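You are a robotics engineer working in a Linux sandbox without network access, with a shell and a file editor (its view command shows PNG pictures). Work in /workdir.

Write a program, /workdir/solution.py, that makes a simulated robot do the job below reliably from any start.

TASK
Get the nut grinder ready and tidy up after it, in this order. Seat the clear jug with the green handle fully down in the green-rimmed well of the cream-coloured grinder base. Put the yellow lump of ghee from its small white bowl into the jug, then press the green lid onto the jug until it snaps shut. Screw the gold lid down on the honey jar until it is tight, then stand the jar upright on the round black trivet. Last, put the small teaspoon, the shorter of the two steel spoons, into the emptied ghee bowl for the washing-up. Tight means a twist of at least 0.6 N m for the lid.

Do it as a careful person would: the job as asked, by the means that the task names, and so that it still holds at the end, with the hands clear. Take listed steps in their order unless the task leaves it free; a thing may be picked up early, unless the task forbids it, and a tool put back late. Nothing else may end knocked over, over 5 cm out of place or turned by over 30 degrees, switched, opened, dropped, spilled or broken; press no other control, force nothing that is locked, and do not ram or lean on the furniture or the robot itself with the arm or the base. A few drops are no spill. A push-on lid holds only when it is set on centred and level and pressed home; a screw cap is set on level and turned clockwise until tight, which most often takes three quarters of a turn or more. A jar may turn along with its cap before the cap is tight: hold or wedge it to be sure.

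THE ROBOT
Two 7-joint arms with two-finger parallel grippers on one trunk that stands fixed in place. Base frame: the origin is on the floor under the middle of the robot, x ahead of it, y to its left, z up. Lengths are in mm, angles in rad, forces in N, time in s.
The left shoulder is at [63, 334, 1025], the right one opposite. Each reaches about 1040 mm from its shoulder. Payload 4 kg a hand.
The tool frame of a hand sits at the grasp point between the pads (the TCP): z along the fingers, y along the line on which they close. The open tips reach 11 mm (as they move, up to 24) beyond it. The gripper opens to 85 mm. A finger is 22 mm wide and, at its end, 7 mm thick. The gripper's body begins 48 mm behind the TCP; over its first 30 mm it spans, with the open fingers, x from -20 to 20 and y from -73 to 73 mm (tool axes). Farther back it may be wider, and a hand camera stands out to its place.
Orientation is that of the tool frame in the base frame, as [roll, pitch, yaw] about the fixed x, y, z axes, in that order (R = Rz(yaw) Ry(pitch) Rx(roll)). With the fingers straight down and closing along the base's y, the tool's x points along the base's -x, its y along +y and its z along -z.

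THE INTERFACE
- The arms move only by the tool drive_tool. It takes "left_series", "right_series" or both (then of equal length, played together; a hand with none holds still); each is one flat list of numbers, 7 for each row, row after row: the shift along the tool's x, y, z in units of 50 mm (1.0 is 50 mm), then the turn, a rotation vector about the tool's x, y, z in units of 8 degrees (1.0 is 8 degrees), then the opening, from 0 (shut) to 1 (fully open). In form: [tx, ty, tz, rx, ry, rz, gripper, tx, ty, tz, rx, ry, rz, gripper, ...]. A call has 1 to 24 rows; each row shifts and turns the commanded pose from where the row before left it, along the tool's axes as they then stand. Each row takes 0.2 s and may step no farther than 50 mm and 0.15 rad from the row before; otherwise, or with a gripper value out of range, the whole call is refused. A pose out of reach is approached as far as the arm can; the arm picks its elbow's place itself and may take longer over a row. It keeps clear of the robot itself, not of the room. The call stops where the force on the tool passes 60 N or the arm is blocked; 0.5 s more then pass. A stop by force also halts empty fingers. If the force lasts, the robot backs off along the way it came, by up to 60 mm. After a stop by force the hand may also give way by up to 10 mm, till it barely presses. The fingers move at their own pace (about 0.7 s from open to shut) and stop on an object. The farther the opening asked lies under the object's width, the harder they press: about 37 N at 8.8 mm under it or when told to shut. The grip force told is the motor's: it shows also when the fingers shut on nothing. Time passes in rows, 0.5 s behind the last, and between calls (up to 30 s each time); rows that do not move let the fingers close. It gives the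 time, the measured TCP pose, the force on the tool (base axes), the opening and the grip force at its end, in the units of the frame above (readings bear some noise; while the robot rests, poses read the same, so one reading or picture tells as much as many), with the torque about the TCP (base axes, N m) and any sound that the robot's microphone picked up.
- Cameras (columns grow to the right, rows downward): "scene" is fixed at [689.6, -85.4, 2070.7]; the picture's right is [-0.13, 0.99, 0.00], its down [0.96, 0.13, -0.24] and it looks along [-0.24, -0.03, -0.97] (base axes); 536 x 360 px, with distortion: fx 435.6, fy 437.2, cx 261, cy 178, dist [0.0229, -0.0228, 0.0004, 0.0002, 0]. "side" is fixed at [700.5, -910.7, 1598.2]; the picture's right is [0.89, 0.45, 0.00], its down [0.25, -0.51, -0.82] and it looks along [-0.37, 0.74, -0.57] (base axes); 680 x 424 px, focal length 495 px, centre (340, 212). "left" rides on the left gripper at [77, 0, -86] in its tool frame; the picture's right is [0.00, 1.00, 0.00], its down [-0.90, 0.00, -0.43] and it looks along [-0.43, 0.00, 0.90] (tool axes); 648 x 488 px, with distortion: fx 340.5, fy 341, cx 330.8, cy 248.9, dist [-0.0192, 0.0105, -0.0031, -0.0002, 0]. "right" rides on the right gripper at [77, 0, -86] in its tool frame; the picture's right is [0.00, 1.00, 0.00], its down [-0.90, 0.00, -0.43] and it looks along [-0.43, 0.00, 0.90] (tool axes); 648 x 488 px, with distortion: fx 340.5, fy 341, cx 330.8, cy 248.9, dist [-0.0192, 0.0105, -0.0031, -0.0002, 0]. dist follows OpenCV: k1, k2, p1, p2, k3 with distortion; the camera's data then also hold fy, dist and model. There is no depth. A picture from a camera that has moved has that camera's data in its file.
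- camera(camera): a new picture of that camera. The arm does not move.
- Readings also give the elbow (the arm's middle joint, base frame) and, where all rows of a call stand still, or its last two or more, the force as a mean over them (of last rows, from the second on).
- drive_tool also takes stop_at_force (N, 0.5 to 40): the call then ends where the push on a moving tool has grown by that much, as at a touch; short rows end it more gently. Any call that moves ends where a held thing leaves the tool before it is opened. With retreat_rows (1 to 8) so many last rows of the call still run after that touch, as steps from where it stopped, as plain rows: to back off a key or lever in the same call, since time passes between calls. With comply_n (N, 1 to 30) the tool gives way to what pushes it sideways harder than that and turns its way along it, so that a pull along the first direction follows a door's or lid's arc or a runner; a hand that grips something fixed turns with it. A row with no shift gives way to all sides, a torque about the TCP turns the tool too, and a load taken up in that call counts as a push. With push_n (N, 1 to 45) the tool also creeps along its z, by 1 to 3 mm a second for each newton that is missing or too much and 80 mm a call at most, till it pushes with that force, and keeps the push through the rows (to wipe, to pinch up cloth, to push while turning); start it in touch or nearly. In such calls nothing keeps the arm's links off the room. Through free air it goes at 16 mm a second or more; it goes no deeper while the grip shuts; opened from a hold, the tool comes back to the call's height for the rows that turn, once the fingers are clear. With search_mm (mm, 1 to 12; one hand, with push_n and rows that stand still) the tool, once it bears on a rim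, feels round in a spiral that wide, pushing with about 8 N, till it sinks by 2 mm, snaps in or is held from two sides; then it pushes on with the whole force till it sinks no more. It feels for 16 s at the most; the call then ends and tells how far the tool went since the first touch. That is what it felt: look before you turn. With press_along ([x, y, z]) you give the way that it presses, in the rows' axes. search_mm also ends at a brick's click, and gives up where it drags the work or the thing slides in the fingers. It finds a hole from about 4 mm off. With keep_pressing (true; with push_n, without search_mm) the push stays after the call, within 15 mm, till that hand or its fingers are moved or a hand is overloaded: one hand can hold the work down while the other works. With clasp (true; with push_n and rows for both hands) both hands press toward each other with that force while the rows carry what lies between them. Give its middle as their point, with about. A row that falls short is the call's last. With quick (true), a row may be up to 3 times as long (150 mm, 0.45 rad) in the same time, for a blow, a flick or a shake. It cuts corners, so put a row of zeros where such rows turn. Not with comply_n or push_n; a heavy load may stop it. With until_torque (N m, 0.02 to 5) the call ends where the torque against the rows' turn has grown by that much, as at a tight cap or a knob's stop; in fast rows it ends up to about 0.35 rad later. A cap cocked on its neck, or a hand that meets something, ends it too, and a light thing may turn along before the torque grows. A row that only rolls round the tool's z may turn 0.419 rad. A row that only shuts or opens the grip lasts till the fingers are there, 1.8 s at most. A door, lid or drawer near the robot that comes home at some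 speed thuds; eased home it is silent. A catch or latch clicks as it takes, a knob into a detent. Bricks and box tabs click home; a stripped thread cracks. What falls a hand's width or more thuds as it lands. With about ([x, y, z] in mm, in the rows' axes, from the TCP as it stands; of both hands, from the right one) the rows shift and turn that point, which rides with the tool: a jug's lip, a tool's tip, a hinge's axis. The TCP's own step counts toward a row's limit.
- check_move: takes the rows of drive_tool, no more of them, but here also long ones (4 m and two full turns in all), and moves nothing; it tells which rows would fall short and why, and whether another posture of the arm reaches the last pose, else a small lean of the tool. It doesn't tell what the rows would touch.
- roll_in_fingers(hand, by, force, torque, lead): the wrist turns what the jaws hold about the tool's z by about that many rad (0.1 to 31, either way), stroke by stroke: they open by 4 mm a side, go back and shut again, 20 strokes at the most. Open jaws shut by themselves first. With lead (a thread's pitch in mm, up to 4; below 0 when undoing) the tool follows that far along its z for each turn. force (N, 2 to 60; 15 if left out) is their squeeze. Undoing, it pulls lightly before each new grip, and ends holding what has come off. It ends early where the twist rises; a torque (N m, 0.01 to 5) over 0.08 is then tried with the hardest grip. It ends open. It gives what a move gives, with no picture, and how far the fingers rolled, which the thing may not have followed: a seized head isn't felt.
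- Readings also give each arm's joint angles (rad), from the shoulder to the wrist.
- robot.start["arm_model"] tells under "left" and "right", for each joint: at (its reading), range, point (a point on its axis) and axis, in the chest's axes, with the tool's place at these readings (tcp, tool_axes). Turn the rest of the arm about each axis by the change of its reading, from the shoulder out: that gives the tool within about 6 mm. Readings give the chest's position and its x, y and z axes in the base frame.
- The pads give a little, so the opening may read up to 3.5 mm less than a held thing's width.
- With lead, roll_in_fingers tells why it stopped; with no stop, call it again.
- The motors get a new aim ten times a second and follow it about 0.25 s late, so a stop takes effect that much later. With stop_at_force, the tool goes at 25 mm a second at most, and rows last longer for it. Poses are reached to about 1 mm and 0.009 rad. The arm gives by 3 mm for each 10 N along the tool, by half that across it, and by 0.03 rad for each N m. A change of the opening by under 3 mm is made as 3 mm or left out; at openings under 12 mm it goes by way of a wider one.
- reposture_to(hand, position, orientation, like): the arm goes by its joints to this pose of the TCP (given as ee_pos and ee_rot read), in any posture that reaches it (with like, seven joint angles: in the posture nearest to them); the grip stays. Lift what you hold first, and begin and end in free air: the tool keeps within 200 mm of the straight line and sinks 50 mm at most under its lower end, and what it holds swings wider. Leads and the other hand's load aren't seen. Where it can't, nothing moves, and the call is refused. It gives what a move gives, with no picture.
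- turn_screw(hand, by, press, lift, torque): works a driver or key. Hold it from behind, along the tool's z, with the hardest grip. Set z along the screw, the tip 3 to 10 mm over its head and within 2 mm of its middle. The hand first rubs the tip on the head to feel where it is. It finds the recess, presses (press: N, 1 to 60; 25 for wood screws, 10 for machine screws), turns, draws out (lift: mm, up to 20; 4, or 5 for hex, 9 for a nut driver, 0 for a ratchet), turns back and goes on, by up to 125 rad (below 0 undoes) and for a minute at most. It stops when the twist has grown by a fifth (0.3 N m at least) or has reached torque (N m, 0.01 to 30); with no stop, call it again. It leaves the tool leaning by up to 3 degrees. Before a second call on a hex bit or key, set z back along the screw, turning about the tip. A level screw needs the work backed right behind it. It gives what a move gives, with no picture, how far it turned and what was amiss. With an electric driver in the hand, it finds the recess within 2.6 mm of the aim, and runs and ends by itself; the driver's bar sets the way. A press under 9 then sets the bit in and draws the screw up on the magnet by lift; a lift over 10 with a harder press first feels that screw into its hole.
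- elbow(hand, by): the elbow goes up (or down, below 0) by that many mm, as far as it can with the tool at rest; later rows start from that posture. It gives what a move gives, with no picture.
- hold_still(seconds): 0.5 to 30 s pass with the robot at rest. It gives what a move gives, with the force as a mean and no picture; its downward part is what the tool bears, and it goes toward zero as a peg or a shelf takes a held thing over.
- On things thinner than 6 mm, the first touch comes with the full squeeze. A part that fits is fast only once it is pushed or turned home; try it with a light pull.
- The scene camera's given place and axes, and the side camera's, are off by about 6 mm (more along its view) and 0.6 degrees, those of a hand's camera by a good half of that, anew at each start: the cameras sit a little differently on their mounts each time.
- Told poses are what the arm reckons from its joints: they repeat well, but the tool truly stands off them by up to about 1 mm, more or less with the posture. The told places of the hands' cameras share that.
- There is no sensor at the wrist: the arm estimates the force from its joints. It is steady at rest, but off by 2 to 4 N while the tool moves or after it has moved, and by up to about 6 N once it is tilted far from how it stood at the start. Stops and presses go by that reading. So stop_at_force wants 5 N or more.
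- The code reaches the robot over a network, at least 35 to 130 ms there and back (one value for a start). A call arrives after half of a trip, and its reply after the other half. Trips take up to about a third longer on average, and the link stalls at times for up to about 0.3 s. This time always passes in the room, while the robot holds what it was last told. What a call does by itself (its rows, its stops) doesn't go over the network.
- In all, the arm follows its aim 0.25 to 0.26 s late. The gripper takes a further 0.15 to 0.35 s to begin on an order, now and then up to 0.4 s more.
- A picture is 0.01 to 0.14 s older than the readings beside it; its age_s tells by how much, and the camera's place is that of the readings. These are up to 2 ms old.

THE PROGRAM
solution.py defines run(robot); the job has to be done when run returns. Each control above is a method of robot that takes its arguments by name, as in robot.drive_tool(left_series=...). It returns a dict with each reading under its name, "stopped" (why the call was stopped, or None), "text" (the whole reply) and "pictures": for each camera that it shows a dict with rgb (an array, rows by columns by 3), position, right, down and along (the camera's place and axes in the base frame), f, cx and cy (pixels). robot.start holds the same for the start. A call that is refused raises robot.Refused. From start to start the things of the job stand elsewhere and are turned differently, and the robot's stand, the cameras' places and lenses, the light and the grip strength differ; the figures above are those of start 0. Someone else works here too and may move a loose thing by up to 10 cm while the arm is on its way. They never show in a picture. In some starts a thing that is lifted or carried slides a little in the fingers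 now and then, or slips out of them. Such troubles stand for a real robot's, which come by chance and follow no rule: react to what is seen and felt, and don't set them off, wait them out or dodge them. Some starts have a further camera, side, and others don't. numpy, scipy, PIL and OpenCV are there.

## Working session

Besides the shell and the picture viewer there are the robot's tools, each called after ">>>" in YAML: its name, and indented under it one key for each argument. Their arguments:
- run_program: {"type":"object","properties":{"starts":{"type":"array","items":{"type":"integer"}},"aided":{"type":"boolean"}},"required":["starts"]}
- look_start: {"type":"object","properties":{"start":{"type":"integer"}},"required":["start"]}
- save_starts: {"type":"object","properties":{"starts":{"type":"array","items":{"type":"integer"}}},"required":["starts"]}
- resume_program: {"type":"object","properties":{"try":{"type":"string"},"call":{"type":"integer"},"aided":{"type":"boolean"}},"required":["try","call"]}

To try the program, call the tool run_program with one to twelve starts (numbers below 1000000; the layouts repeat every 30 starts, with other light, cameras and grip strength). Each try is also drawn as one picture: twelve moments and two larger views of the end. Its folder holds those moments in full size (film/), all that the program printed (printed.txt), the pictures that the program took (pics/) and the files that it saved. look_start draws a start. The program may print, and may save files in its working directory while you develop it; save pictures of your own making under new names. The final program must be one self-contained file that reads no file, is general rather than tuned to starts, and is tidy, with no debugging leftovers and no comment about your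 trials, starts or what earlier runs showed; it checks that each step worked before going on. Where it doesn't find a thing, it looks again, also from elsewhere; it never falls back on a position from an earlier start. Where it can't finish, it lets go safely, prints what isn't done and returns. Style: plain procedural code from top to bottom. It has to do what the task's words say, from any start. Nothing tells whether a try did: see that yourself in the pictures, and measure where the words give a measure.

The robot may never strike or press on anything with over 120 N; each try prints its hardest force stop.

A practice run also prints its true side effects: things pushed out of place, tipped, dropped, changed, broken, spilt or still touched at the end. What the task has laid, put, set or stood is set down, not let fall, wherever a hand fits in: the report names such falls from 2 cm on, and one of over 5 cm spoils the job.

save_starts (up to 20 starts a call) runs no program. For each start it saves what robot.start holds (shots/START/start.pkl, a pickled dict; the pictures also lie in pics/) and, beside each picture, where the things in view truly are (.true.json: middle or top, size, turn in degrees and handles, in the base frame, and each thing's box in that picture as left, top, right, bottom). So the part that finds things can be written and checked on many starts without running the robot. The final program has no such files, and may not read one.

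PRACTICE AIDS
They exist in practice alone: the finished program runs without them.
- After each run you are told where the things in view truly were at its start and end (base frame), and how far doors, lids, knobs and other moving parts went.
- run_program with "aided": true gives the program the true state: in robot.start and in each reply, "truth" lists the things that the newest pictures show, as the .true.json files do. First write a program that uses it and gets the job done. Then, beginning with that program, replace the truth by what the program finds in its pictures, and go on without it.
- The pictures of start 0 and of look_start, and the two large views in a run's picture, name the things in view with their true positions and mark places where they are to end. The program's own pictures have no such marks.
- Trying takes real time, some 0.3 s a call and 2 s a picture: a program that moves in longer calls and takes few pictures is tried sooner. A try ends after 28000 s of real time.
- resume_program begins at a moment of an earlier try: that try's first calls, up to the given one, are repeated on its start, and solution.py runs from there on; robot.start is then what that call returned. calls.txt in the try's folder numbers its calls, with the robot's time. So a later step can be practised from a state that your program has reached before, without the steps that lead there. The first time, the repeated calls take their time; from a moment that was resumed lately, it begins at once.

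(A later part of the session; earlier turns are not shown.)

>>> run_program:
  starts: [102,104,105,107,108,109,110,111,112,117,119,125]
  aided: true

```text
start 102: the program ran to its end; ended at 396 s after 271 calls; force stops 0; side effects: none; picture: runs/019_start102/film.png
truly, at the start (base frame, mm): grinder jug middle [570.0, -328.0, 955.0], turned 90.0 degrees; grinder well top [480.0, -140.0, 973.0], turned 90.0 degrees; ghee lump middle [584.0, 335.0, 919.0]; honey jar middle [340.0, 152.0, 948.0], turned -80.0 degrees; trivet middle [415.0, 310.0, 909.0], turned 93.0 degrees; teaspoon middle [630.0, -180.0, 907.0], turned 90.0 degrees; ghee bowl middle [585.0, 335.0, 925.0], turned 90.0 degrees; nut grinder plug middle [387.0, -330.0, 978.0], turned 90.0 degrees; lid middle [460.0, 160.0, 907.0], turned 90.0 degrees; nut grinder middle [493.0, -140.0, 944.0], turned 90.0 degrees; nut grinder cord middle [422.0, -278.0, 910.0]; pumpkin seed bowl middle [590.0, 219.0, 925.0], turned 90.0 degrees; pulse key middle [569.0, -140.0, 931.0], slid to -0.0 (shut 0.0, open 2.0); cashew bowl middle [646.0, 118.0, 925.0], turned 90.0 degrees; grinder lid middle [620.0, -20.0, 918.0], turned 90.0 degrees; date middle [674.0, 229.0, 947.0], turned 87.0 degrees
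truly, at the end (base frame, mm): grinder jug middle [460.0, -134.0, 1029.0], turned 165.0 degrees; grinder well top [480.0, -140.0, 973.0], turned 90.0 degrees; ghee lump middle [493.0, -118.0, 1003.0]; honey jar middle [415.0, 309.0, 966.0], turned -80.0 degrees; trivet middle [415.0, 310.0, 909.0], turned 93.0 degrees; teaspoon middle [611.0, 366.0, 942.0], turned -129.0 degrees; ghee bowl middle [586.0, 336.0, 925.0], turned 90.0 degrees; lid middle [415.0, 309.0, 1011.0], turned 132.0 degrees; nut grinder plug middle [387.0, -330.0, 978.0], turned 90.0 degrees; side plate middle [480.0, -550.0, 910.0], turned 90.0 degrees; nut grinder cord middle [422.0, -278.0, 910.0]; grinder lid middle [481.0, -139.0, 1093.0], turned 85.0 degrees; grinder beater middle [479.0, -139.0, 990.0], turned to -0.1 degrees (shut 0.0, open 360.0); wooden spatula middle [640.0, 545.0, 906.0], turned 178.0 degrees; nut grinder middle [493.0, -140.0, 944.0], turned 90.0 degrees; pumpkin seed bowl middle [590.0, 219.0, 925.0], turned 90.0 degrees
truly, parts that move: pulse key slides from 0 (shut) to 2 (open) mm: -0 at the start, -0 to -0 on the way, -0 at the end; grinder beater turns from 0 (shut) to 360 (open) degrees: 0 at the start, -0.1 to 0 on the way, -0.1 at the end; kitchen scale tare button slides from 0 (shut) to 2 (open) mm: -0 at the start, -0 to -0 on the way, -0 at the end

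start 104: the program ran to its end; ended at 370 s after 275 calls; force stops 0; side effects: none; picture: runs/019_start104/film.png
truly, at the start (base frame, mm): grinder jug middle [520.0, -278.0, 955.0], turned 90.0 degrees; grinder well top [430.0, -90.0, 973.0], turned 90.0 degrees; ghee lump middle [534.0, 385.0, 919.0]; honey jar middle [315.0, 249.0, 948.0], turned 102.0 degrees; trivet middle [338.0, 416.0, 909.0], turned 165.0 degrees; teaspoon middle [580.0, -130.0, 907.0], turned 90.0 degrees; ghee bowl middle [535.0, 385.0, 925.0], turned 90.0 degrees; nut grinder middle [443.0, -90.0, 944.0], turned 90.0 degrees; nut grinder plug middle [337.0, -280.0, 978.0], turned 90.0 degrees; lid middle [410.0, 210.0, 907.0], turned 90.0 degrees; pulse key middle [519.0, -90.0, 931.0], slid to -0.0 (shut 0.0, open 2.0); nut grinder cord middle [372.0, -228.0, 910.0]; pumpkin seed bowl middle [540.0, 269.0, 925.0], turned 90.0 degrees; grinder beater middle [520.0, -298.0, 916.0], turned to 0.0 degrees (shut 0.0, open 360.0); grinder lid middle [570.0, 30.0, 918.0], turned 90.0 degrees; cashew bowl middle [596.0, 168.0, 925.0], turned 90.0 degrees
truly, at the end (base frame, mm): grinder jug middle [409.0, -84.0, 1029.0], turned 164.0 degrees; grinder well top [430.0, -90.0, 973.0], turned 90.0 degrees; ghee lump middle [425.0, -126.0, 1003.0]; honey jar middle [338.0, 415.0, 966.0], turned 103.0 degrees; trivet middle [338.0, 416.0, 909.0], turned 166.0 degrees; teaspoon middle [557.0, 419.0, 942.0], turned -124.0 degrees; ghee bowl middle [535.0, 385.0, 925.0], turned 90.0 degrees; lid middle [338.0, 415.0, 1011.0], turned 162.0 degrees; nut grinder plug middle [337.0, -280.0, 978.0], turned 90.0 degrees; side plate middle [430.0, -500.0, 910.0], turned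 90.0 degrees; nut grinder cord middle [372.0, -228.0, 910.0]; pumpkin seed bowl middle [540.0, 269.0, 925.0], turned 90.0 degrees; date middle [607.0, 313.0, 941.0], turned 90.0 degrees; grinder lid middle [431.0, -89.0, 1097.0], turned 88.0 degrees; wooden spatula middle [590.0, 595.0, 906.0], turned 178.0 degrees; cardamom bowl middle [636.0, 442.0, 925.0], turned 90.0 degrees
truly, parts that move: pulse key slides from 0 (shut) to 2 (open) mm: -0 at the start, -0 to -0 on the way, -0 at the end; grinder beater turns from 0 (shut) to 360 (open) degrees: 0 at the start, -4.5 to 0 on the way, -4.5 at the end; kitchen scale tare button slides from 0 (shut) to 2 (open) mm: -0 at the start, -0 to -0 on the way, -0 at the end

start 105: the program ran to its end; ended at 449 s after 317 calls; force stops 0; side effects: teaspoon was dropped, not set down; teaspoon was let fall 15 cm into its place; picture: runs/019_start105/film.png
truly, at the start (base frame, mm): grinder jug middle [520.0, -328.0, 955.0], turned 90.0 degrees; grinder well top [430.0, -140.0, 973.0], turned 90.0 degrees; ghee lump middle [534.0, 335.0, 919.0]; honey jar middle [301.0, 163.0, 948.0], turned 33.0 degrees; trivet middle [359.0, 340.0, 909.0], turned 13.0 degrees; teaspoon middle [580.0, -180.0, 907.0], turned 90.0 degrees; ghee bowl middle [535.0, 335.0, 925.0], turned 90.0 degrees; nut grinder plug middle [337.0, -330.0, 978.0], turned 90.0 degrees; nut grinder middle [443.0, -140.0, 944.0], turned 90.0 degrees; lid middle [410.0, 160.0, 907.0], turned 90.0 degrees; nut grinder cord middle [372.0, -278.0, 910.0]; pulse key middle [519.0, -140.0, 931.0], slid to -0.0 (shut 0.0, open 2.0); pumpkin seed bowl middle [540.0, 219.0, 925.0], turned 90.0 degrees; cashew bowl middle [596.0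, 118.0, 925.0], turned 90.0 degrees; grinder beater middle [520.0, -348.0, 916.0], turned to 0.0 degrees (shut 0.0, open 360.0); date middle [624.0, 229.0, 947.0], turned 87.0 degrees
truly, at the end (base frame, mm): grinder jug middle [410.0, -133.0, 1029.0], turned 162.0 degrees; grinder well top [430.0, -140.0, 973.0], turned 90.0 degrees; ghee lump middle [452.0, -120.0, 1001.0]; honey jar middle [359.0, 339.0, 966.0], turned 34.0 degrees; trivet middle [359.0, 340.0, 909.0], turned 13.0 degrees; teaspoon middle [665.0, -96.0, 917.0], turned 156.0 degrees; ghee bowl middle [535.0, 335.0, 925.0], turned 91.0 degrees; lid middle [359.0, 339.0, 1011.0], turned 142.0 degrees; nut grinder plug middle [337.0, -330.0, 978.0], turned 90.0 degrees; side plate middle [430.0, -550.0, 910.0], turned 90.0 degrees; nut grinder cord middle [372.0, -278.0, 910.0]; grinder lid middle [430.0, -140.0, 1094.0], turned 88.0 degrees; wooden spatula middle [590.0, 545.0, 906.0], turned 178.0 degrees; cardamom bowl middle [636.0, 392.0, 925.0], turned 90.0 degrees; pumpkin seed bowl middle [540.0, 219.0, 925.0], turned 90.0 degrees; date middle [607.0, 263.0, 941.0], turned 90.0 degrees
truly, parts that move: pulse key slides from 0 (shut) to 2 (open) mm: -0 at the start, -0 to -0 on the way, -0 at the end; grinder beater turns from 0 (shut) to 360 (open) degrees: 0 at the start, -0.2 to 0.8 on the way, 0.8 at the end; kitchen scale tare button slides from 0 (shut) to 2 (open) mm: -0 at the start, -0 to -0 on the way, -0 at the end

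start 107: the program ran to its end; ended at 386 s after 273 calls; force stops 0; side effects: none; picture: runs/019_start107/film.png
truly, at the start (base frame, mm): grinder jug middle [520.0, -328.0, 955.0], turned 90.0 degrees; grinder well top [430.0, -140.0, 973.0], turned 90.0 degrees; ghee lump middle [534.0, 336.0, 919.0]; honey jar middle [424.0, 48.0, 948.0], turned -5.0 degrees; trivet middle [341.0, 319.0, 909.0], turned -106.0 degrees; teaspoon middle [580.0, -180.0, 907.0], turned 90.0 degrees; ghee bowl middle [535.0, 335.0, 925.0], turned 90.0 degrees; nut grinder middle [443.0, -140.0, 944.0], turned 90.0 degrees; nut grinder plug middle [337.0, -330.0, 978.0], turned 90.0 degrees; lid middle [410.0, 160.0, 907.0], turned 90.0 degrees; pulse key middle [519.0, -140.0, 931.0], slid to -0.0 (shut 0.0, open 2.0); nut grinder cord middle [372.0, -278.0, 910.0]; pumpkin seed bowl middle [540.0, 219.0, 925.0], turned 90.0 degrees; cashew bowl middle [596.0, 118.0, 925.0], turned 90.0 degrees; grinder lid middle [570.0, -20.0, 918.0], turned 90.0 degrees; date middle [624.0, 229.0, 947.0], turned 87.0 degrees
truly, at the end (base frame, mm): grinder jug middle [410.0, -134.0, 1029.0], turned 165.0 degrees; grinder well top [430.0, -140.0, 973.0], turned 90.0 degrees; ghee lump middle [403.0, -166.0, 1004.0]; honey jar middle [341.0, 318.0, 966.0], turned -13.0 degrees; trivet middle [341.0, 319.0, 909.0], turned -106.0 degrees; teaspoon middle [560.0, 371.0, 943.0], turned -124.0 degrees; ghee bowl middle [536.0, 336.0, 925.0], turned 92.0 degrees; lid middle [341.0, 318.0, 1011.0], turned 39.0 degrees; nut grinder plug middle [337.0, -330.0, 978.0], turned 90.0 degrees; side plate middle [430.0, -550.0, 910.0], turned 90.0 degrees; nut grinder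 cord middle [372.0, -278.0, 910.0]; grinder lid middle [430.0, -140.0, 1093.0], turned 85.0 degrees; wooden spatula middle [590.0, 545.0, 906.0], turned 178.0 degrees; grinder beater middle [429.0, -140.0, 990.0], turned to 0.0 degrees (shut 0.0, open 360.0); cardamom bowl middle [636.0, 392.0, 925.0], turned 90.0 degrees; pumpkin seed bowl middle [540.0, 219.0, 925.0], turned 90.0 degrees
truly, parts that move: pulse key slides from 0 (shut) to 2 (open) mm: -0 at the start, -0 to -0 on the way, -0 at the end; grinder beater turns from 0 (shut) to 360 (open) degrees: 0 at the start, 0 to 0 on the way, 0 at the end; kitchen scale tare button slides from 0 (shut) to 2 (open) mm: -0 at the start, -0 to -0 on the way, -0 at the end

start 108: the program ran to its end; ended at 387 s after 297 calls; force stops 0; side effects: teaspoon was dropped, not set down; teaspoon was let fall 17 cm into its place; picture: runs/019_start108/film.png
truly, at the start (base frame, mm): grinder jug middle [520.0, -328.0, 955.0], turned 90.0 degrees; grinder well top [430.0, -140.0, 973.0], turned 90.0 degrees; ghee lump middle [534.0, 335.0, 919.0]; honey jar middle [308.0, 125.0, 948.0], turned 73.0 degrees; trivet middle [374.0, 353.0, 909.0], turned 171.0 degrees; teaspoon middle [580.0, -180.0, 907.0], turned 90.0 degrees; ghee bowl middle [535.0, 335.0, 925.0], turned 90.0 degrees; nut grinder middle [443.0, -140.0, 944.0], turned 90.0 degrees; nut grinder plug middle [337.0, -330.0, 978.0], turned 90.0 degrees; pulse key middle [519.0, -140.0, 931.0], slid to -0.0 (shut 0.0, open 2.0); nut grinder cord middle [372.0, -278.0, 910.0]; lid middle [410.0, 160.0, 907.0], turned 90.0 degrees; pumpkin seed bowl middle [540.0, 219.0, 925.0], turned 90.0 degrees; grinder lid middle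 [570.0, -20.0, 918.0], turned 90.0 degrees; grinder beater middle [520.0, -348.0, 916.0], turned to 0.0 degrees (shut 0.0, open 360.0); cashew bowl middle [596.0, 118.0, 925.0], turned 90.0 degrees
truly, at the end (base frame, mm): grinder jug middle [410.0, -135.0, 1029.0], turned 164.0 degrees; grinder well top [430.0, -140.0, 973.0], turned 90.0 degrees; ghee lump middle [446.0, -107.0, 1004.0]; honey jar middle [374.0, 351.0, 966.0], turned 69.0 degrees; trivet middle [374.0, 353.0, 909.0], turned 171.0 degrees; teaspoon middle [651.0, -103.0, 917.0], turned 105.0 degrees; ghee bowl middle [535.0, 335.0, 925.0], turned 90.0 degrees; lid middle [374.0, 351.0, 1011.0], turned 104.0 degrees; nut grinder plug middle [337.0, -330.0, 978.0], turned 90.0 degrees; side plate middle [430.0, -550.0, 910.0], turned 90.0 degrees; nut grinder cord middle [372.0, -278.0, 910.0]; grinder lid middle [430.0, -141.0, 1094.0], turned 86.0 degrees; wooden spatula middle [590.0, 545.0, 906.0], turned 178.0 degrees; grinder beater middle [429.0, -140.0, 990.0], turned to -0.9 degrees (shut 0.0, open 360.0); cardamom bowl middle [636.0, 392.0, 925.0], turned 90.0 degrees; pumpkin seed bowl middle [540.0, 219.0, 925.0], turned 90.0 degrees
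truly, parts that move: pulse key slides from 0 (shut) to 2 (open) mm: -0 at the start, -0 to -0 on the way, -0 at the end; grinder beater turns from 0 (shut) to 360 (open) degrees: 0 at the start, -0.9 to 0 on the way, -0.9 at the end; kitchen scale tare button slides from 0 (shut) to 2 (open) mm: -0 at the start, -0 to -0 on the way, -0 at the end

start 109: the program ran to its end; ended at 393 s after 295 calls; force stops 0; side effects: none; picture: runs/019_start109/film.png
truly, at the start (base frame, mm): grinder jug middle [570.0, -278.0, 955.0], turned 90.0 degrees; grinder well top [480.0, -90.0, 973.0], turned 90.0 degrees; ghee lump middle [584.0, 385.0, 919.0]; honey jar middle [385.0, 102.0, 948.0], turned 46.0 degrees; trivet middle [381.0, 515.0, 909.0], turned 169.0 degrees; teaspoon middle [630.0, -130.0, 907.0], turned 90.0 degrees; ghee bowl middle [585.0, 385.0, 925.0], turned 90.0 degrees; nut grinder plug middle [387.0, -280.0, 978.0], turned 90.0 degrees; nut grinder middle [493.0, -90.0, 944.0], turned 90.0 degrees; lid middle [460.0, 210.0, 907.0], turned 90.0 degrees; nut grinder cord middle [422.0, -228.0, 910.0]; pulse key middle [569.0, -90.0, 931.0], slid to -0.0 (shut 0.0, open 2.0); pumpkin seed bowl middle [590.0, 269.0, 925.0], turned 90.0 degrees; grinder beater middle [570.0, -298.0, 916.0], turned to 0.0 degrees (shut 0.0, open 360.0); grinder lid middle [620.0, 30.0, 918.0], turned 90.0 degrees; cashew bowl middle [646.0, 168.0, 925.0], turned 90.0 degrees
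truly, at the end (base frame, mm): grinder jug middle [460.0, -84.0, 1029.0], turned 165.0 degrees; grinder well top [480.0, -90.0, 973.0], turned 90.0 degrees; ghee lump middle [501.0, -68.0, 998.0]; honey jar middle [381.0, 514.0, 966.0], turned 60.0 degrees; trivet middle [381.0, 515.0, 909.0], turned 169.0 degrees; teaspoon middle [605.0, 413.0, 941.0], turned -126.0 degrees; ghee bowl middle [584.0, 383.0, 925.0], turned 90.0 degrees; lid middle [381.0, 514.0, 1011.0], turned 98.0 degrees; nut grinder plug middle [387.0, -280.0, 978.0], turned 90.0 degrees; side plate middle [480.0, -500.0, 910.0], turned 90.0 degrees; nut grinder cord middle [422.0, -228.0, 910.0]; grinder lid middle [481.0, -90.0, 1093.0], turned 87.0 degrees; pumpkin seed bowl middle [590.0, 269.0, 925.0], turned 90.0 degrees; wooden spatula middle [640.0, 595.0, 906.0], turned 178.0 degrees; date middle [657.0, 313.0, 941.0], turned 90.0 degrees; cardamom bowl middle [686.0, 442.0, 925.0], turned 90.0 degrees
truly, parts that move: pulse key slides from 0 (shut) to 2 (open) mm: -0 at the start, -0 to -0 on the way, -0 at the end; grinder beater turns from 0 (shut) to 360 (open) degrees: 0 at the start, -2.5 to 0 on the way, -2.2 at the end; kitchen scale tare button slides from 0 (shut) to 2 (open) mm: -0 at the start, -0 to -0 on the way, -0 at the end

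start 110: the program ran to its end; ended at 385 s after 287 calls; force stops 0; side effects: none; picture: runs/019_start110/film.png
truly, at the start (base frame, mm): grinder jug middle [500.0, -412.0, 955.0], turned 1.0 degrees; grinder well top [430.0, -190.0, 973.0], turned 90.0 degrees; ghee lump middle [534.0, 286.0, 919.0]; honey jar middle [441.0, -29.0, 948.0], turned 79.0 degrees; trivet middle [379.0, 347.0, 909.0], turned 179.0 degrees; teaspoon middle [580.0, -230.0, 907.0], turned 90.0 degrees; ghee bowl middle [535.0, 285.0, 925.0], turned 90.0 degrees; nut grinder middle [443.0, -190.0, 944.0], turned 90.0 degrees; nut grinder plug middle [337.0, -380.0, 978.0], turned 90.0 degrees; lid middle [410.0, 110.0, 907.0], turned 90.0 degrees; nut grinder cord middle [372.0, -328.0, 910.0]; pulse key middle [519.0, -190.0, 931.0], slid to -0.0 (shut 0.0, open 2.0); pumpkin seed bowl middle [540.0, 169.0, 925.0], turned 90.0 degrees; cashew bowl middle [596.0, 68.0, 925.0], turned 90.0 degrees; grinder lid middle [570.0, -70.0, 918.0], turned 90.0 degrees; date middle [624.0, 179.0, 947.0], turned 87.0 degrees
truly, at the end (base frame, mm): grinder jug middle [408.0, -186.0, 1029.0], turned 169.0 degrees; grinder well top [430.0, -190.0, 973.0], turned 90.0 degrees; ghee lump middle [449.0, -158.0, 1004.0]; honey jar middle [379.0, 347.0, 966.0], turned 77.0 degrees; trivet middle [379.0, 347.0, 909.0], turned 179.0 degrees; teaspoon middle [561.0, 318.0, 942.0], turned -128.0 degrees; ghee bowl middle [535.0, 286.0, 925.0], turned 91.0 degrees; lid middle [379.0, 347.0, 1011.0], turned 53.0 degrees; nut grinder plug middle [337.0, -380.0, 978.0], turned 90.0 degrees; grinder lid middle [429.0, -190.0, 1093.0], turned 84.0 degrees; nut grinder cord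 middle [372.0, -328.0, 910.0]; side plate middle [430.0, -600.0, 910.0], turned 90.0 degrees; wooden spatula middle [590.0, 495.0, 906.0], turned 178.0 degrees; nut grinder middle [443.0, -190.0, 944.0], turned 90.0 degrees; cardamom bowl middle [636.0, 342.0, 925.0], turned 90.0 degrees; pulse key middle [519.0, -190.0, 931.0], slid to -0.0 (shut 0.0, open 2.0)
truly, parts that move: pulse key slides from 0 (shut) to 2 (open) mm: -0 at the start, -0 to -0 on the way, -0 at the end; grinder beater turns from 0 (shut) to 360 (open) degrees: 0 at the start, -2.5 to 0.3 on the way, -2.5 at the end; kitchen scale tare button slides from 0 (shut) to 2 (open) mm: -0 at the start, -0 to -0 on the way, -0 at the end

start 111: the program ran to its end; ended at 418 s after 299 calls; force stops 0; side effects: none; picture: runs/019_start111/film.png
truly, at the start (base frame, mm): grinder jug middle [520.0, -278.0, 955.0], turned 90.0 degrees; grinder well top [430.0, -90.0, 973.0], turned 90.0 degrees; ghee lump middle [534.0, 385.0, 919.0]; honey jar middle [314.0, 265.0, 948.0], turned -26.0 degrees; trivet middle [328.0, 434.0, 909.0], turned -168.0 degrees; teaspoon middle [580.0, -130.0, 907.0], turned 90.0 degrees; ghee bowl middle [535.0, 385.0, 925.0], turned 90.0 degrees; nut grinder middle [443.0, -90.0, 944.0], turned 90.0 degrees; nut grinder plug middle [337.0, -280.0, 978.0], turned 90.0 degrees; pulse key middle [519.0, -90.0, 931.0], slid to -0.0 (shut 0.0, open 2.0); nut grinder cord middle [372.0, -228.0, 910.0]; lid middle [410.0, 210.0, 907.0], turned 90.0 degrees; pumpkin seed bowl middle [540.0, 269.0, 925.0], turned 90.0 degrees; grinder beater middle [520.0, -298.0, 916.0], turned to 0.0 degrees (shut 0.0, open 360.0); grinder lid middle [570.0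, 30.0, 918.0], turned 90.0 degrees; cashew bowl middle [596.0, 168.0, 925.0], turned 90.0 degrees
truly, at the end (base frame, mm): grinder jug middle [408.0, -85.0, 1029.0], turned 165.0 degrees; grinder well top [430.0, -90.0, 973.0], turned 90.0 degrees; ghee lump middle [435.0, -54.0, 1004.0]; honey jar middle [328.0, 433.0, 966.0], turned -32.0 degrees; trivet middle [328.0, 434.0, 909.0], turned -168.0 degrees; teaspoon middle [561.0, 425.0, 944.0], turned -123.0 degrees; ghee bowl middle [535.0, 386.0, 925.0], turned 91.0 degrees; lid middle [328.0, 433.0, 1011.0], turned 166.0 degrees; nut grinder plug middle [337.0, -280.0, 978.0], turned 90.0 degrees; side plate middle [430.0, -500.0, 910.0], turned 90.0 degrees; nut grinder cord middle [372.0, -228.0, 910.0]; pumpkin seed bowl middle [540.0, 269.0, 925.0], turned 90.0 degrees; grinder lid middle [429.0, -90.0, 1093.0], turned 88.0 degrees; date middle [607.0, 313.0, 941.0], turned 90.0 degrees; wooden spatula middle [590.0, 595.0, 906.0], turned 178.0 degrees; cardamom bowl middle [636.0, 442.0, 925.0], turned 90.0 degrees
truly, parts that move: pulse key slides from 0 (shut) to 2 (open) mm: -0 at the start, -0 to -0 on the way, -0 at the end; grinder beater turns from 0 (shut) to 360 (open) degrees: 0 at the start, 0 to 0.1 on the way, 0 at the end; kitchen scale tare button slides from 0 (shut) to 2 (open) mm: -0 at the start, -0 to -0 on the way, -0 at the end

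start 112: the program ran to its end; ended at 422 s after 302 calls; force stops 0; side effects: teaspoon was dropped, not set down; teaspoon was let fall 17 cm into its place; picture: runs/019_start112/film.png
truly, at the start (base frame, mm): grinder jug middle [522.0, -351.0, 955.0], turned 89.0 degrees; grinder well top [430.0, -140.0, 973.0], turned 90.0 degrees; ghee lump middle [534.0, 336.0, 919.0]; honey jar middle [302.0, 120.0, 948.0], turned -8.0 degrees; trivet middle [352.0, 330.0, 909.0], turned 179.0 degrees; teaspoon middle [580.0, -180.0, 907.0], turned 90.0 degrees; ghee bowl middle [535.0, 335.0, 925.0], turned 90.0 degrees; nut grinder plug middle [337.0, -330.0, 978.0], turned 90.0 degrees; nut grinder middle [443.0, -140.0, 944.0], turned 90.0 degrees; lid middle [410.0, 160.0, 907.0], turned 90.0 degrees; nut grinder cord middle [372.0, -278.0, 910.0]; pulse key middle [519.0, -140.0, 931.0], slid to -0.0 (shut 0.0, open 2.0); pumpkin seed bowl middle [540.0, 219.0, 925.0], turned 90.0 degrees; cashew bowl middle [596.0, 118.0, 925.0], turned 90.0 degrees; date middle [624.0, 229.0, 947.0], turned 87.0 degrees; date middle [607.0, 263.0, 941.0], turned 90.0 degrees
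truly, at the end (base frame, mm): grinder jug middle [408.0, -135.0, 1029.0], turned 165.0 degrees; grinder well top [430.0, -140.0, 973.0], turned 90.0 degrees; ghee lump middle [455.0, -116.0, 1001.0]; honey jar middle [352.0, 329.0, 966.0], turned -8.0 degrees; trivet middle [352.0, 330.0, 909.0], turned 179.0 degrees; teaspoon middle [667.0, -90.0, 917.0], turned 147.0 degrees; ghee bowl middle [535.0, 336.0, 925.0], turned 90.0 degrees; lid middle [352.0, 329.0, 1011.0], turned 104.0 degrees; nut grinder plug middle [337.0, -330.0, 978.0], turned 90.0 degrees; side plate middle [430.0, -550.0, 910.0], turned 90.0 degrees; nut grinder cord middle [372.0, -278.0, 910.0]; grinder lid middle [429.0, -141.0, 1093.0], turned 86.0 degrees; wooden spatula middle [590.0, 545.0, 906.0], turned 178.0 degrees; cardamom bowl middle [636.0, 392.0, 925.0], turned 90.0 degrees; pumpkin seed bowl middle [540.0, 219.0, 925.0], turned 90.0 degrees; date middle [607.0, 263.0, 941.0], turned 90.0 degrees
truly, parts that move: pulse key slides from 0 (shut) to 2 (open) mm: -0 at the start, -0 to -0 on the way, -0 at the end; grinder beater turns from 0 (shut) to 360 (open) degrees: 0 at the start, -1.7 to 0 on the way, -1.7 at the end; kitchen scale tare button slides from 0 (shut) to 2 (open) mm: -0 at the start, -0 to -0 on the way, -0 at the end

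start 117: the program ran to its end; ended at 392 s after 289 calls; force stops 0; side effects: teaspoon was dropped, not set down; teaspoon was let fall 18 cm into its place; picture: runs/019_start117/film.png
truly, at the start (base frame, mm): grinder jug middle [520.0, -328.0, 955.0], turned 90.0 degrees; grinder well top [430.0, -140.0, 973.0], turned 90.0 degrees; ghee lump middle [534.0, 335.0, 919.0]; honey jar middle [298.0, 223.0, 948.0], turned 60.0 degrees; trivet middle [353.0, 397.0, 909.0], turned 6.0 degrees; teaspoon middle [580.0, -180.0, 907.0], turned 90.0 degrees; ghee bowl middle [535.0, 335.0, 925.0], turned 90.0 degrees; nut grinder middle [443.0, -140.0, 944.0], turned 90.0 degrees; nut grinder plug middle [337.0, -330.0, 978.0], turned 90.0 degrees; lid middle [410.0, 160.0, 907.0], turned 90.0 degrees; pulse key middle [519.0, -140.0, 931.0], slid to -0.0 (shut 0.0, open 2.0); nut grinder cord middle [372.0, -278.0, 910.0]; pumpkin seed bowl middle [540.0, 219.0, 925.0], turned 90.0 degrees; cashew bowl middle [596.0, 118.0, 925.0], turned 90.0 degrees; grinder lid middle [570.0, -20.0, 918.0], turned 90.0 degrees; date middle [624.0, 229.0, 947.0], turned 87.0 degrees
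truly, at the end (base frame, mm): grinder jug middle [409.0, -134.0, 1029.0], turned 165.0 degrees; grinder well top [430.0, -140.0, 973.0], turned 90.0 degrees; ghee lump middle [449.0, -108.0, 1004.0]; honey jar middle [353.0, 397.0, 966.0], turned 60.0 degrees; trivet middle [353.0, 397.0, 909.0], turned 6.0 degrees; teaspoon middle [677.0, -71.0, 908.0], turned 173.0 degrees; ghee bowl middle [535.0, 335.0, 925.0], turned 90.0 degrees; lid middle [353.0, 397.0, 1011.0], turned 167.0 degrees; nut grinder plug middle [337.0, -330.0, 978.0], turned 90.0 degrees; side plate middle [430.0, -550.0, 910.0], turned 90.0 degrees; nut grinder cord middle [372.0, -278.0, 910.0]; grinder lid middle [429.0, -140.0, 1094.0], turned 84.0 degrees; wooden spatula middle [590.0, 545.0, 906.0], turned 178.0 degrees; grinder beater middle [428.0, -139.0, 990.0], turned to -0.6 degrees (shut 0.0, open 360.0); cardamom bowl middle [636.0, 392.0, 925.0], turned 90.0 degrees; pumpkin seed bowl middle [540.0, 219.0, 925.0], turned 90.0 degrees
truly, parts that move: pulse key slides from 0 (shut) to 2 (open) mm: -0 at the start, -0 to -0 on the way, -0 at the end; grinder beater turns from 0 (shut) to 360 (open) degrees: 0 at the start, -0.6 to 0 on the way, -0.6 at the end; kitchen scale tare button slides from 0 (shut) to 2 (open) mm: -0 at the start, -0 to -0 on the way, -0 at the end

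start 119: the program ran to its end; ended at 355 s after 271 calls; force stops 0; side effects: none; picture: runs/019_start119/film.png
truly, at the start (base frame, mm): grinder jug middle [486.0, -398.0, 955.0], turned 91.0 degrees; grinder well top [430.0, -190.0, 973.0], turned 90.0 degrees; ghee lump middle [534.0, 286.0, 919.0]; honey jar middle [446.0, -53.0, 948.0], turned -178.0 degrees; trivet middle [354.0, 247.0, 909.0], turned -88.0 degrees; teaspoon middle [580.0, -230.0, 907.0], turned 90.0 degrees; ghee bowl middle [535.0, 285.0, 925.0], turned 90.0 degrees; nut grinder plug middle [337.0, -380.0, 978.0], turned 90.0 degrees; nut grinder middle [443.0, -190.0, 944.0], turned 90.0 degrees; lid middle [410.0, 110.0, 907.0], turned 90.0 degrees; nut grinder cord middle [372.0, -328.0, 910.0]; pulse key middle [519.0, -190.0, 931.0], slid to -0.0 (shut 0.0, open 2.0); pumpkin seed bowl middle [540.0, 169.0, 925.0], turned 90.0 degrees; cashew bowl middle [596.0, 68.0, 925.0], turned 90.0 degrees; grinder lid middle [570.0, -70.0, 918.0], turned 90.0 degrees; date middle [624.0, 179.0, 947.0], turned 87.0 degrees
truly, at the end (base frame, mm): grinder jug middle [410.0, -184.0, 1029.0], turned 165.0 degrees; grinder well top [430.0, -190.0, 973.0], turned 90.0 degrees; ghee lump middle [450.0, -158.0, 1004.0]; honey jar middle [354.0, 246.0, 966.0], turned 166.0 degrees; trivet middle [354.0, 247.0, 909.0], turned -88.0 degrees; teaspoon middle [559.0, 318.0, 942.0], turned -127.0 degrees; ghee bowl middle [535.0, 286.0, 925.0], turned 92.0 degrees; nut grinder plug middle [337.0, -380.0, 978.0], turned 90.0 degrees; lid middle [354.0, 246.0, 1011.0], turned 86.0 degrees; grinder lid middle [431.0, -189.0, 1093.0], turned 84.0 degrees; nut grinder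 cord middle [372.0, -328.0, 910.0]; side plate middle [430.0, -600.0, 910.0], turned 90.0 degrees; wooden spatula middle [590.0, 495.0, 906.0], turned 178.0 degrees; nut grinder middle [443.0, -190.0, 944.0], turned 90.0 degrees; cardamom bowl middle [636.0, 342.0, 925.0], turned 90.0 degrees; pulse key middle [519.0, -190.0, 931.0], slid to -0.0 (shut 0.0, open 2.0)
truly, parts that move: pulse key slides from 0 (shut) to 2 (open) mm: -0 at the start, -0 to -0 on the way, -0 at the end; grinder beater turns from 0 (shut) to 360 (open) degrees: 0 at the start, -1.7 to 0 on the way, -1.7 at the end; kitchen scale tare button slides from 0 (shut) to 2 (open) mm: -0 at the start, -0 to -0 on the way, -0 at the end

start 125: the program ran to its end; ended at 355 s after 268 calls; force stops 0; side effects: none; picture: runs/019_start125/film.png
truly, at the start (base frame, mm): grinder jug middle [478.0, -328.0, 955.0], turned 85.0 degrees; grinder well top [430.0, -140.0, 973.0], turned 90.0 degrees; ghee lump middle [534.0, 336.0, 919.0]; honey jar middle [315.0, 29.0, 948.0], turned 118.0 degrees; trivet middle [375.0, 373.0, 909.0], turned 93.0 degrees; teaspoon middle [580.0, -180.0, 907.0], turned 90.0 degrees; ghee bowl middle [535.0, 335.0, 925.0], turned 90.0 degrees; nut grinder middle [443.0, -140.0, 944.0], turned 90.0 degrees; nut grinder plug middle [337.0, -330.0, 978.0], turned 90.0 degrees; lid middle [410.0, 160.0, 907.0], turned 90.0 degrees; pulse key middle [519.0, -140.0, 931.0], slid to -0.0 (shut 0.0, open 2.0); nut grinder cord middle [372.0, -278.0, 910.0]; pumpkin seed bowl middle [540.0, 219.0, 925.0], turned 90.0 degrees; cashew bowl middle [596.0, 118.0, 925.0], turned 90.0 degrees; grinder beater middle [476.0, -348.0, 916.0],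 turned to 0.0 degrees (shut 0.0, open 360.0); grinder lid middle [570.0, -20.0, 918.0], turned 90.0 degrees
truly, at the end (base frame, mm): grinder jug middle [410.0, -135.0, 1029.0], turned 165.0 degrees; grinder well top [430.0, -140.0, 973.0], turned 90.0 degrees; ghee lump middle [404.0, -168.0, 1004.0]; honey jar middle [376.0, 371.0, 966.0], turned 137.0 degrees; trivet middle [375.0, 373.0, 909.0], turned 93.0 degrees; teaspoon middle [558.0, 371.0, 942.0], turned -122.0 degrees; ghee bowl middle [536.0, 336.0, 925.0], turned 94.0 degrees; lid middle [376.0, 371.0, 1011.0], turned 89.0 degrees; nut grinder plug middle [337.0, -330.0, 978.0], turned 90.0 degrees; side plate middle [430.0, -550.0, 910.0], turned 90.0 degrees; nut grinder cord middle [372.0, -278.0, 910.0]; grinder lid middle [431.0, -141.0, 1093.0], turned 86.0 degrees; wooden spatula middle [590.0, 545.0, 906.0], turned 178.0 degrees; cardamom bowl middle [636.0, 392.0, 925.0], turned 90.0 degrees; pumpkin seed bowl middle [540.0, 219.0, 925.0], turned 90.0 degrees; date middle [607.0, 263.0, 941.0], turned 90.0 degrees
truly, parts that move: pulse key slides from 0 (shut) to 2 (open) mm: -0 at the start, -0 to -0 on the way, -0 at the end; grinder beater turns from 0 (shut) to 360 (open) degrees: 0 at the start, -0.2 to 0 on the way, -0.2 at the end; kitchen scale tare button slides from 0 (shut) to 2 (open) mm: -0 at the start, -0 to -0 on the way, -0 at the end
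```

```bash
cd /workdir; for d in runs/019_*; do echo "--- $d"; grep -h "SETBACK\|MOVED\|search\|SLID\|CHANGE\|thud" $d/log.txt | grep -v "CHANGE.*ghee lump.*-> \[ *[0-9.]* *-[0-9.]* *\(99\|10\)" | sed 's/\. / /g;s/\.\]/]/g;s/  */ /g' | cut -c1-130; done
```

```text
--- runs/019_start102
 CHANGE 66.7 grinder jug [ 570 -329 955] -> [ 571 -329 979] 89.0 0
 SLID ghee lump [-0 1 16] [-1 0 13] None
 SLID ghee bowl [ 1 1 10] [ 1 0 53] 0
 SLID grinder jug [-11 -76 47] [-23 13 57] 0
 SLID grinder jug [-23 13 57] [-20 13 33] 0
 SLID grinder jug [-20 13 33] [-17 -13 85] 0
 SLID grinder lid [-0 1 20] [ 32 -34 72] 0
 SLID lid [-1 -0 14] [ 82 -0 -33] 1
 SLID lid [ 82 -0 -33] [ 64 -0 -25] 0
 SLID lid [ 64 -0 -25] [ 56 -0 -20] 0
 SLID lid [ 56 -0 -20] [ 46 -0 -17] 0
 SLID lid [ 46 -0 -17] [ 43 -0 -16] 0
 SLID trivet [-66 0 23] [-53 0 18] 0
 SLID pulse key [-35 61 -5] [-35 61 25] None
 SLID ghee bowl [ 1 0 53] [-51 -0 25] 0
 SLID ghee bowl [-51 -0 25] [-37 1 6] 2
--- runs/019_start104
 CHANGE 64.4 grinder jug [ 520 -280 955] -> [ 520 -280 980] 89.0 0
 CHANGE 65.8 grinder jug [ 520 -280 980] -> [ 521 -280 1060] 89.0 0
 CHANGE 69.3 grinder jug [ 521 -280 1060] -> [ 411 -84 1059] 164.0 0
 CHANGE 70.1 grinder jug [ 410 -84 1059] -> [ 409 -83 1052] 164.0 0
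 CHANGE 72.8 grinder jug [ 409 -83 1052] -> [ 410 -83 1029] 164.0 0
 SLID ghee bowl [ 1 -0 10] [ 1 -0 53] 0
 SLID grinder jug [-19 12 59] [-19 12 34] 0
 SLID grinder lid [-0 1 21] [ 31 -34 67] 4
 SLID lid [ 0 0 14] [ 65 -1 -23] 0
 SLID lid [ 65 -1 -23] [ 56 -2 -20] 0
 SLID lid [ 56 -2 -20] [ 46 -1 -16] 0
 SLID lid [ 46 -1 -16] [ 44 -1 -15] 0
 SLID trivet [-65 -0 23] [-53 -0 19] 0
 SLID pulse key [-35 61 -5] [-35 61 25] None
 SLID ghee bowl [ 1 -0 53] [-51 1 26] 0
 SLID ghee bowl [-51 1 26] [-38 1 10] 0
 CHANGE 357.2 teaspoon [556 417 946] -> [557 419 942] -124.0 31
--- runs/019_start105
 CHANGE 65.2 grinder jug [ 520 -328 955] -> [ 551 -382 955] 84.0 0
SETBACK moved
 CHANGE 88.1 grinder jug [ 550 -383 955] -> [ 551 -383 979] 83.0 0
 CHANGE 89.9 grinder jug [ 551 -383 979] -> [ 551 -383 1060] 83.0 0
 CHANGE 93.6 grinder jug [ 551 -383 1060] -> [ 410 -134 1059] 164.0 0
 CHANGE 97.4 grinder jug [ 409 -134 1052] -> [ 409 -134 1029] 164.0 0
 SLID ghee bowl [1 0 8] [ 1 0 53] 0
 SLID grinder jug [-18 13 59] [-18 13 34] 0
 SLID grinder jug [-18 13 34] [-17 -17 86] 0
 SLID grinder lid [-0 1 21] [ 31 -32 70] 0
 SLID lid [ 0 0 13] [ 66 -0 -24] 1
 SLID lid [ 66 -0 -24] [ 57 -0 -21] 1
 SLID lid [ 57 -0 -21] [ 46 -0 -17] 0
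 SLID lid [ 46 -0 -17] [ 43 -0 -16] 0
 SLID trivet [-65 0 24] [-53 0 19] 0
 SLID pulse key [-36 61 -5] [-35 61 25] None
 CHANGE 436.4 teaspoon [ 663 -78 1082] -> [665 -96 917] 156.0 15
436.4 grip 25 r [656.3, -77.9, 1100.1] F[0.0, -0.1, 0.6] w24.8 f0.1 ['heard: thud']
--- runs/019_start107
 CHANGE 64.6 grinder jug [ 520 -329 955] -> [ 520 -330 980] 90.0 0
 CHANGE 66.2 grinder jug [ 520 -330 980] -> [ 519 -330 1059] 90.0 0
 CHANGE 69.6 grinder jug [ 519 -330 1059] -> [ 409 -135 1060] 164.0 0
 CHANGE 70.7 grinder jug [ 409 -135 1060] -> [ 409 -134 1051] 165.0 0
 CHANGE 73.4 grinder jug [ 409 -134 1051] -> [ 409 -134 1029] 165.0 0
 SLID ghee bowl [ 0 2 11] [ 0 2 54] 0
 SLID grinder jug [-18 14 59] [-18 14 34] 0
 SLID grinder jug [-18 14 34] [-16 -16 87] 0
 SLID grinder jug [-16 -16 87] [-16 -16 83] 0
 SLID grinder lid [ 0 -0 21] [ 32 -33 71] 0
 SLID lid [ 0 1 13] [ 83 0 -32] 0
 SLID lid [ 83 0 -32] [ 64 0 -24] 1
 SLID lid [ 64 0 -24] [ 56 1 -20] 1
 SLID lid [ 56 1 -20] [ 46 2 -17] 0
 SLID lid [ 46 2 -17] [ 43 2 -15] 0
 SLID trivet [-65 -0 24] [-53 1 19] 0
 SLID pulse key [-35 61 -5] [-35 61 25] None
 SLID teaspoon [ 5 -0 18] [ 8 -0 19] 4
 SLID ghee bowl [ 0 2 54] [-51 -0 25] 0
 SLID ghee bowl [-51 -0 25] [-38 -1 7] 1
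--- runs/019_start108
 CHANGE 67.5 grinder jug [ 520 -328 955] -> [ 520 -328 980] 90.0 0
 CHANGE 72.4 grinder jug [ 519 -329 1060] -> [ 409 -134 1060] 165.0 0
 CHANGE 73.2 grinder jug [ 409 -134 1060] -> [ 409 -134 1052] 165.0 0
 CHANGE 76.0 grinder jug [ 409 -134 1052] -> [ 408 -134 1029] 165.0 0
 SLID ghee lump [-1 -1 17] [-0 -1 15] None
 SLID ghee bowl [ 0 -0 11] [1 0 9] 0
 SLID ghee bowl [1 0 9] [ 1 -0 53] 0
 SLID grinder jug [-17 13 58] [-18 14 34] 0
 SLID grinder lid [-0 0 20] [-1 -1 18] 2
 CHANGE 154.6 grinder lid [ 431 -139 1101] -> [ 430 -141 1094] 86.0 0
 SLID lid [ 0 -0 14] [ 84 -0 -30] 0
 SLID lid [ 84 -0 -30] [ 65 -0 -24] 0
 SLID lid [ 65 -0 -24] [ 55 -0 -20] 0
 SLID lid [ 55 -0 -20] [ 46 -0 -17] 0
 SLID lid [ 46 -0 -17] [ 43 -0 -16] 0
 SLID trivet [-66 -1 24] [-67 1 22] 0
 SLID trivet [-67 1 22] [-54 0 17] 0
 SLID pulse key [-35 61 -6] [-35 61 25] None
 CHANGE 375.3 teaspoon [ 664 -78 1083] -> [ 651 -103 917] 105.0 13
375.3 grip 25 r [656.5, -77.4, 1099.9] F[-0.3, -1.7, -1.9] w24.8 f0.0 ['heard: thud']
--- runs/019_start109
 CHANGE 59.6 grinder jug [ 570 -278 955] -> [ 575 -341 955] 91.0 0
SETBACK moved
 CHANGE 81.4 grinder jug [ 575 -342 955] -> [ 575 -343 979] 91.0 0
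 CHANGE 86.4 grinder jug [ 575 -343 1060] -> [ 459 -85 1059] 165.0 0
 CHANGE 87.2 grinder jug [ 459 -85 1059] -> [ 458 -84 1052] 165.0 0
 CHANGE 89.9 grinder jug [ 458 -84 1052] -> [ 458 -84 1029] 165.0 0
 SLID ghee lump [-0 -0 16] [ 1 -0 12] None
 SLID ghee bowl [ 1 1 10] [ 1 -0 7] 0
 SLID ghee bowl [ 1 -0 7] [ 1 1 52] 0
 SLID grinder jug [-19 11 59] [-19 12 33] 0
 SLID grinder jug [-19 12 33] [-17 -16 86] 0
 SLID grinder jug [-17 -16 86] [-17 -16 84] 0
 SLID grinder lid [-1 -0 20] [ 31 -33 71] 0
 SLID lid [-0 1 14] [ 66 1 -25] 0
 SLID lid [ 66 1 -25] [ 57 1 -21] 0
 SLID lid [ 57 1 -21] [ 46 -0 -18] 0
 SLID lid [ 46 -0 -18] [ 43 0 -17] 0
 SLID trivet [-66 -0 23] [-53 0 18] 0
 SLID pulse key [-36 60 -6] [-36 61 25] None
 SLID ghee bowl [ 1 1 52] [-53 -0 25] 0
 SLID ghee bowl [-53 -0 25] [-32 0 3] 0
--- runs/019_start110
 CHANGE 56.8 grinder jug [ 500 -412 955] -> [ 582 -368 955] 0.0 0
SETBACK moved
 CHANGE 80.2 grinder jug [ 581 -369 955] -> [ 579 -369 979] 0.0 0
 CHANGE 81.6 grinder jug [ 579 -369 979] -> [ 580 -369 1059] 0.0 0
 CHANGE 87.0 grinder jug [ 580 -369 1059] -> [ 426 -182 1058] 136.0 2
 CHANGE 88.7 grinder jug [ 426 -182 1058] -> [ 409 -187 1060] 169.0 0
 CHANGE 89.5 grinder jug [ 409 -186 1060] -> [ 407 -185 1051] 169.0 0
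 CHANGE 92.2 grinder jug [ 407 -185 1051] -> [ 408 -186 1029] 169.0 0
 SLID ghee bowl [ 1 1 11] [ 2 1 53] 0
 SLID grinder jug [-22 16 57] [-18 16 33] 0
 SLID grinder jug [-18 16 33] [-20 -12 86] 0
 SLID grinder lid [-0 -0 21] [ 30 -32 72] 0
 SLID honey jar [ 1 -0 -1] [-2 0 0] 1
 SLID lid [-1 -1 14] [ 82 -0 -31] 0
 SLID lid [ 82 -0 -31] [ 63 0 -23] 0
 SLID lid [ 63 0 -23] [ 53 0 -19] 0
 SLID lid [ 53 0 -19] [ 43 0 -17] 0
 SLID lid [ 43 0 -17] [ 40 0 -15] 0
 SLID lid [ 40 0 -15] [ 41 0 -12] 1
 SLID trivet [-65 -1 23] [-55 0 21] 0
 SLID pulse key [-35 61 -5] [-35 61 25] None
 SLID ghee bowl [ 2 1 53] [-51 0 25] 0
 SLID ghee bowl [-51 0 25] [-39 -0 8] 0
--- runs/019_start111
 CHANGE 67.4 grinder jug [ 519 -279 955] -> [ 519 -279 980] 90.0 0
 CHANGE 69.0 grinder jug [ 519 -279 980] -> [ 519 -279 1060] 90.0 0
 CHANGE 72.4 grinder jug [ 519 -279 1060] -> [ 410 -83 1061] 165.0 0
 CHANGE 73.3 grinder jug [ 410 -83 1060] -> [ 408 -86 1052] 165.0 0
 CHANGE 76.1 grinder jug [ 408 -86 1052] -> [ 408 -85 1029] 165.0 0
 SLID ghee bowl [ 1 -0 10] [ 2 -0 53] 0
 SLID grinder jug [-19 13 60] [-19 13 34] 0
 SLID grinder jug [-19 13 34] [-15 -16 86] 0
 SLID grinder lid [-0 0 20] [ 30 -32 73] 0
 SLID lid [ 0 1 14] [ 84 -1 -31] 1
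 SLID lid [ 84 -1 -31] [ 65 -1 -24] 1
 SLID lid [ 65 -1 -24] [ 56 1 -22] 1
 SLID lid [ 56 1 -22] [ 46 -0 -18] 0
 SLID lid [ 46 -0 -18] [ 43 0 -16] 1
 SLID trivet [-65 0 24] [-54 1 19] 0
 CHANGE 356.6 teaspoon [ 580 -130 907] -> [589 -45 907] 89.0 0
SETBACK missed
 SLID teaspoon [-81 -6 18] [ 5 -0 19] 4
 SLID pulse key [-35 61 -6] [57 64 -5] None
 SLID pulse key [57 64 -5] [56 63 25] None
 SLID teaspoon [ 5 -0 19] [ 9 0 19] 42
 SLID ghee bowl [ 2 -0 53] [-52 -0 25] 0
 SLID ghee bowl [-52 -0 25] [-41 0 10] 0
 CHANGE 404.3 teaspoon [560 423 950] -> [561 425 944] -123.0 34
--- runs/019_start112
 CHANGE 72.5 grinder jug [ 521 -354 1060] -> [ 409 -135 1060] 165.0 0
 CHANGE 73.5 grinder jug [ 409 -135 1060] -> [ 408 -134 1052] 165.0 0
 SLID ghee lump [-0 -0 17] [-0 0 14] None
 SLID ghee bowl [ 1 1 11] [ 1 0 53] 0
 SLID grinder jug [-11 -75 46] [-17 13 59] 0
 SLID grinder jug [-17 13 59] [-17 13 34] 0
 SLID grinder jug [-17 13 34] [-18 -16 86] 0
 SLID grinder jug [-18 -16 86] [-17 -15 82] 0
 SLID grinder lid [ 0 0 20] [ 29 -32 72] 0
 SLID lid [ 0 1 13] [ 85 0 -31] 0
 SLID lid [ 85 0 -31] [ 66 -0 -23] 0
 SLID lid [ 66 -0 -23] [ 56 0 -20] 0
 SLID lid [ 56 0 -20] [ 46 0 -16] 0
 SLID lid [ 46 0 -16] [ 43 -0 -15] 0
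 SLID trivet [-66 -0 24] [-53 1 18] 0
 SLID pulse key [-35 61 -5] [-35 62 25] None
 CHANGE 410.6 teaspoon [ 663 -79 1082] -> [667 -90 917] 147.0 15
--- runs/019_start117
 CHANGE 65.8 grinder jug [ 520 -328 955] -> [ 520 -329 980] 90.0 0
 CHANGE 70.7 grinder jug [ 520 -329 1060] -> [ 410 -134 1055] 165.0 0
 CHANGE 71.6 grinder jug [ 410 -134 1054] -> [ 408 -134 1047] 165.0 0
 CHANGE 74.0 grinder jug [ 408 -134 1047] -> [ 409 -134 1029] 165.0 0
 SLID ghee bowl [ 1 0 11] [ 1 0 53] 0
 SLID grinder jug [-18 14 59] [-18 14 34] 0
 SLID grinder lid [ 0 0 19] [ 0 -2 21] 8
 SLID grinder lid [ 0 -2 21] [ 0 -0 19] 2
 CHANGE 157.8 grinder lid [ 431 -140 1103] -> [ 429 -140 1094] 84.0 0
 SLID lid [ 0 0 14] [ 83 -0 -30] 2
 SLID lid [ 83 -0 -30] [ 64 -0 -24] 2
 SLID lid [ 64 -0 -24] [ 55 -0 -19] 2
 SLID lid [ 55 -0 -19] [ 46 -0 -17] 0
 SLID lid [ 46 -0 -17] [ 43 -0 -15] 0
 SLID trivet [-66 -0 25] [-53 -0 19] 0
 SLID pulse key [-35 61 -5] [-35 61 25] None
 CHANGE 379.9 teaspoon [ 666 -81 1081] -> [678 -71 907] 173.0 178
--- runs/019_start119
 CHANGE 63.4 grinder jug [ 486 -399 955] -> [ 486 -400 980] 91.0 0
 CHANGE 69.1 grinder jug [ 409 -185 1060] -> [ 408 -184 1052] 165.0 1
 CHANGE 71.7 grinder jug [ 408 -184 1052] -> [ 409 -184 1029] 165.0 0
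 SLID ghee bowl [ 2 1 10] [ 2 2 53] 0
 SLID grinder jug [-24 15 57] [-19 15 33] 0
 SLID grinder jug [-19 15 33] [-20 -14 85] 1
 SLID grinder lid [-0 0 20] [ 31 -34 72] 0
 SLID lid [ 0 0 14] [ 83 -0 -31] 0
 SLID lid [ 83 -0 -31] [ 64 -1 -24] 0
 SLID lid [ 64 -1 -24] [ 55 1 -20] 0
 SLID lid [ 55 1 -20] [ 46 0 -17] 0
 SLID lid [ 46 0 -17] [ 43 -1 -16] 0
 SLID trivet [-65 -1 23] [-53 -0 18] 0
 SLID pulse key [-35 62 -5] [-35 61 25] None
 SLID ghee bowl [ 2 2 53] [-52 1 26] 0
 SLID ghee bowl [-52 1 26] [-37 1 6] 3
--- runs/019_start125
 CHANGE 60.5 grinder jug [ 478 -329 955] -> [ 478 -329 979] 85.0 0
 CHANGE 61.9 grinder jug [ 478 -329 979] -> [ 478 -330 1060] 85.0 0
 CHANGE 65.5 grinder jug [ 478 -330 1060] -> [ 409 -135 1060] 165.0 0
 CHANGE 66.2 grinder jug [ 409 -135 1060] -> [ 408 -134 1053] 165.0 0
 SLID ghee bowl [ 1 0 10] [ 1 -0 53] 0
 SLID grinder jug [-11 -76 47] [-18 13 59] 0
 SLID grinder jug [-18 13 59] [-18 13 34] 0
 SLID grinder jug [-18 13 34] [-18 -15 86] 0
 SLID grinder jug [-18 -15 86] [-16 -15 83] 0
 SLID grinder lid [ 0 -0 19] [ 32 -32 73] 0
 SLID lid [-0 -0 14] [ 84 -0 -31] 1
 SLID lid [ 84 -0 -31] [ 64 1 -24] 0
 SLID lid [ 64 1 -24] [ 55 -1 -20] 0
 SLID lid [ 55 -1 -20] [ 46 -1 -17] 0
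 SLID lid [ 46 -1 -17] [ 43 -0 -16] 0
 SLID trivet [-66 -1 25] [-53 0 18] 0
 SLID pulse key [-35 61 -6] [-35 61 24] None
 SLID ghee bowl [ 1 -0 53] [-50 1 26] 0
 SLID ghee bowl [-50 1 26] [-39 -0 8] 0
```

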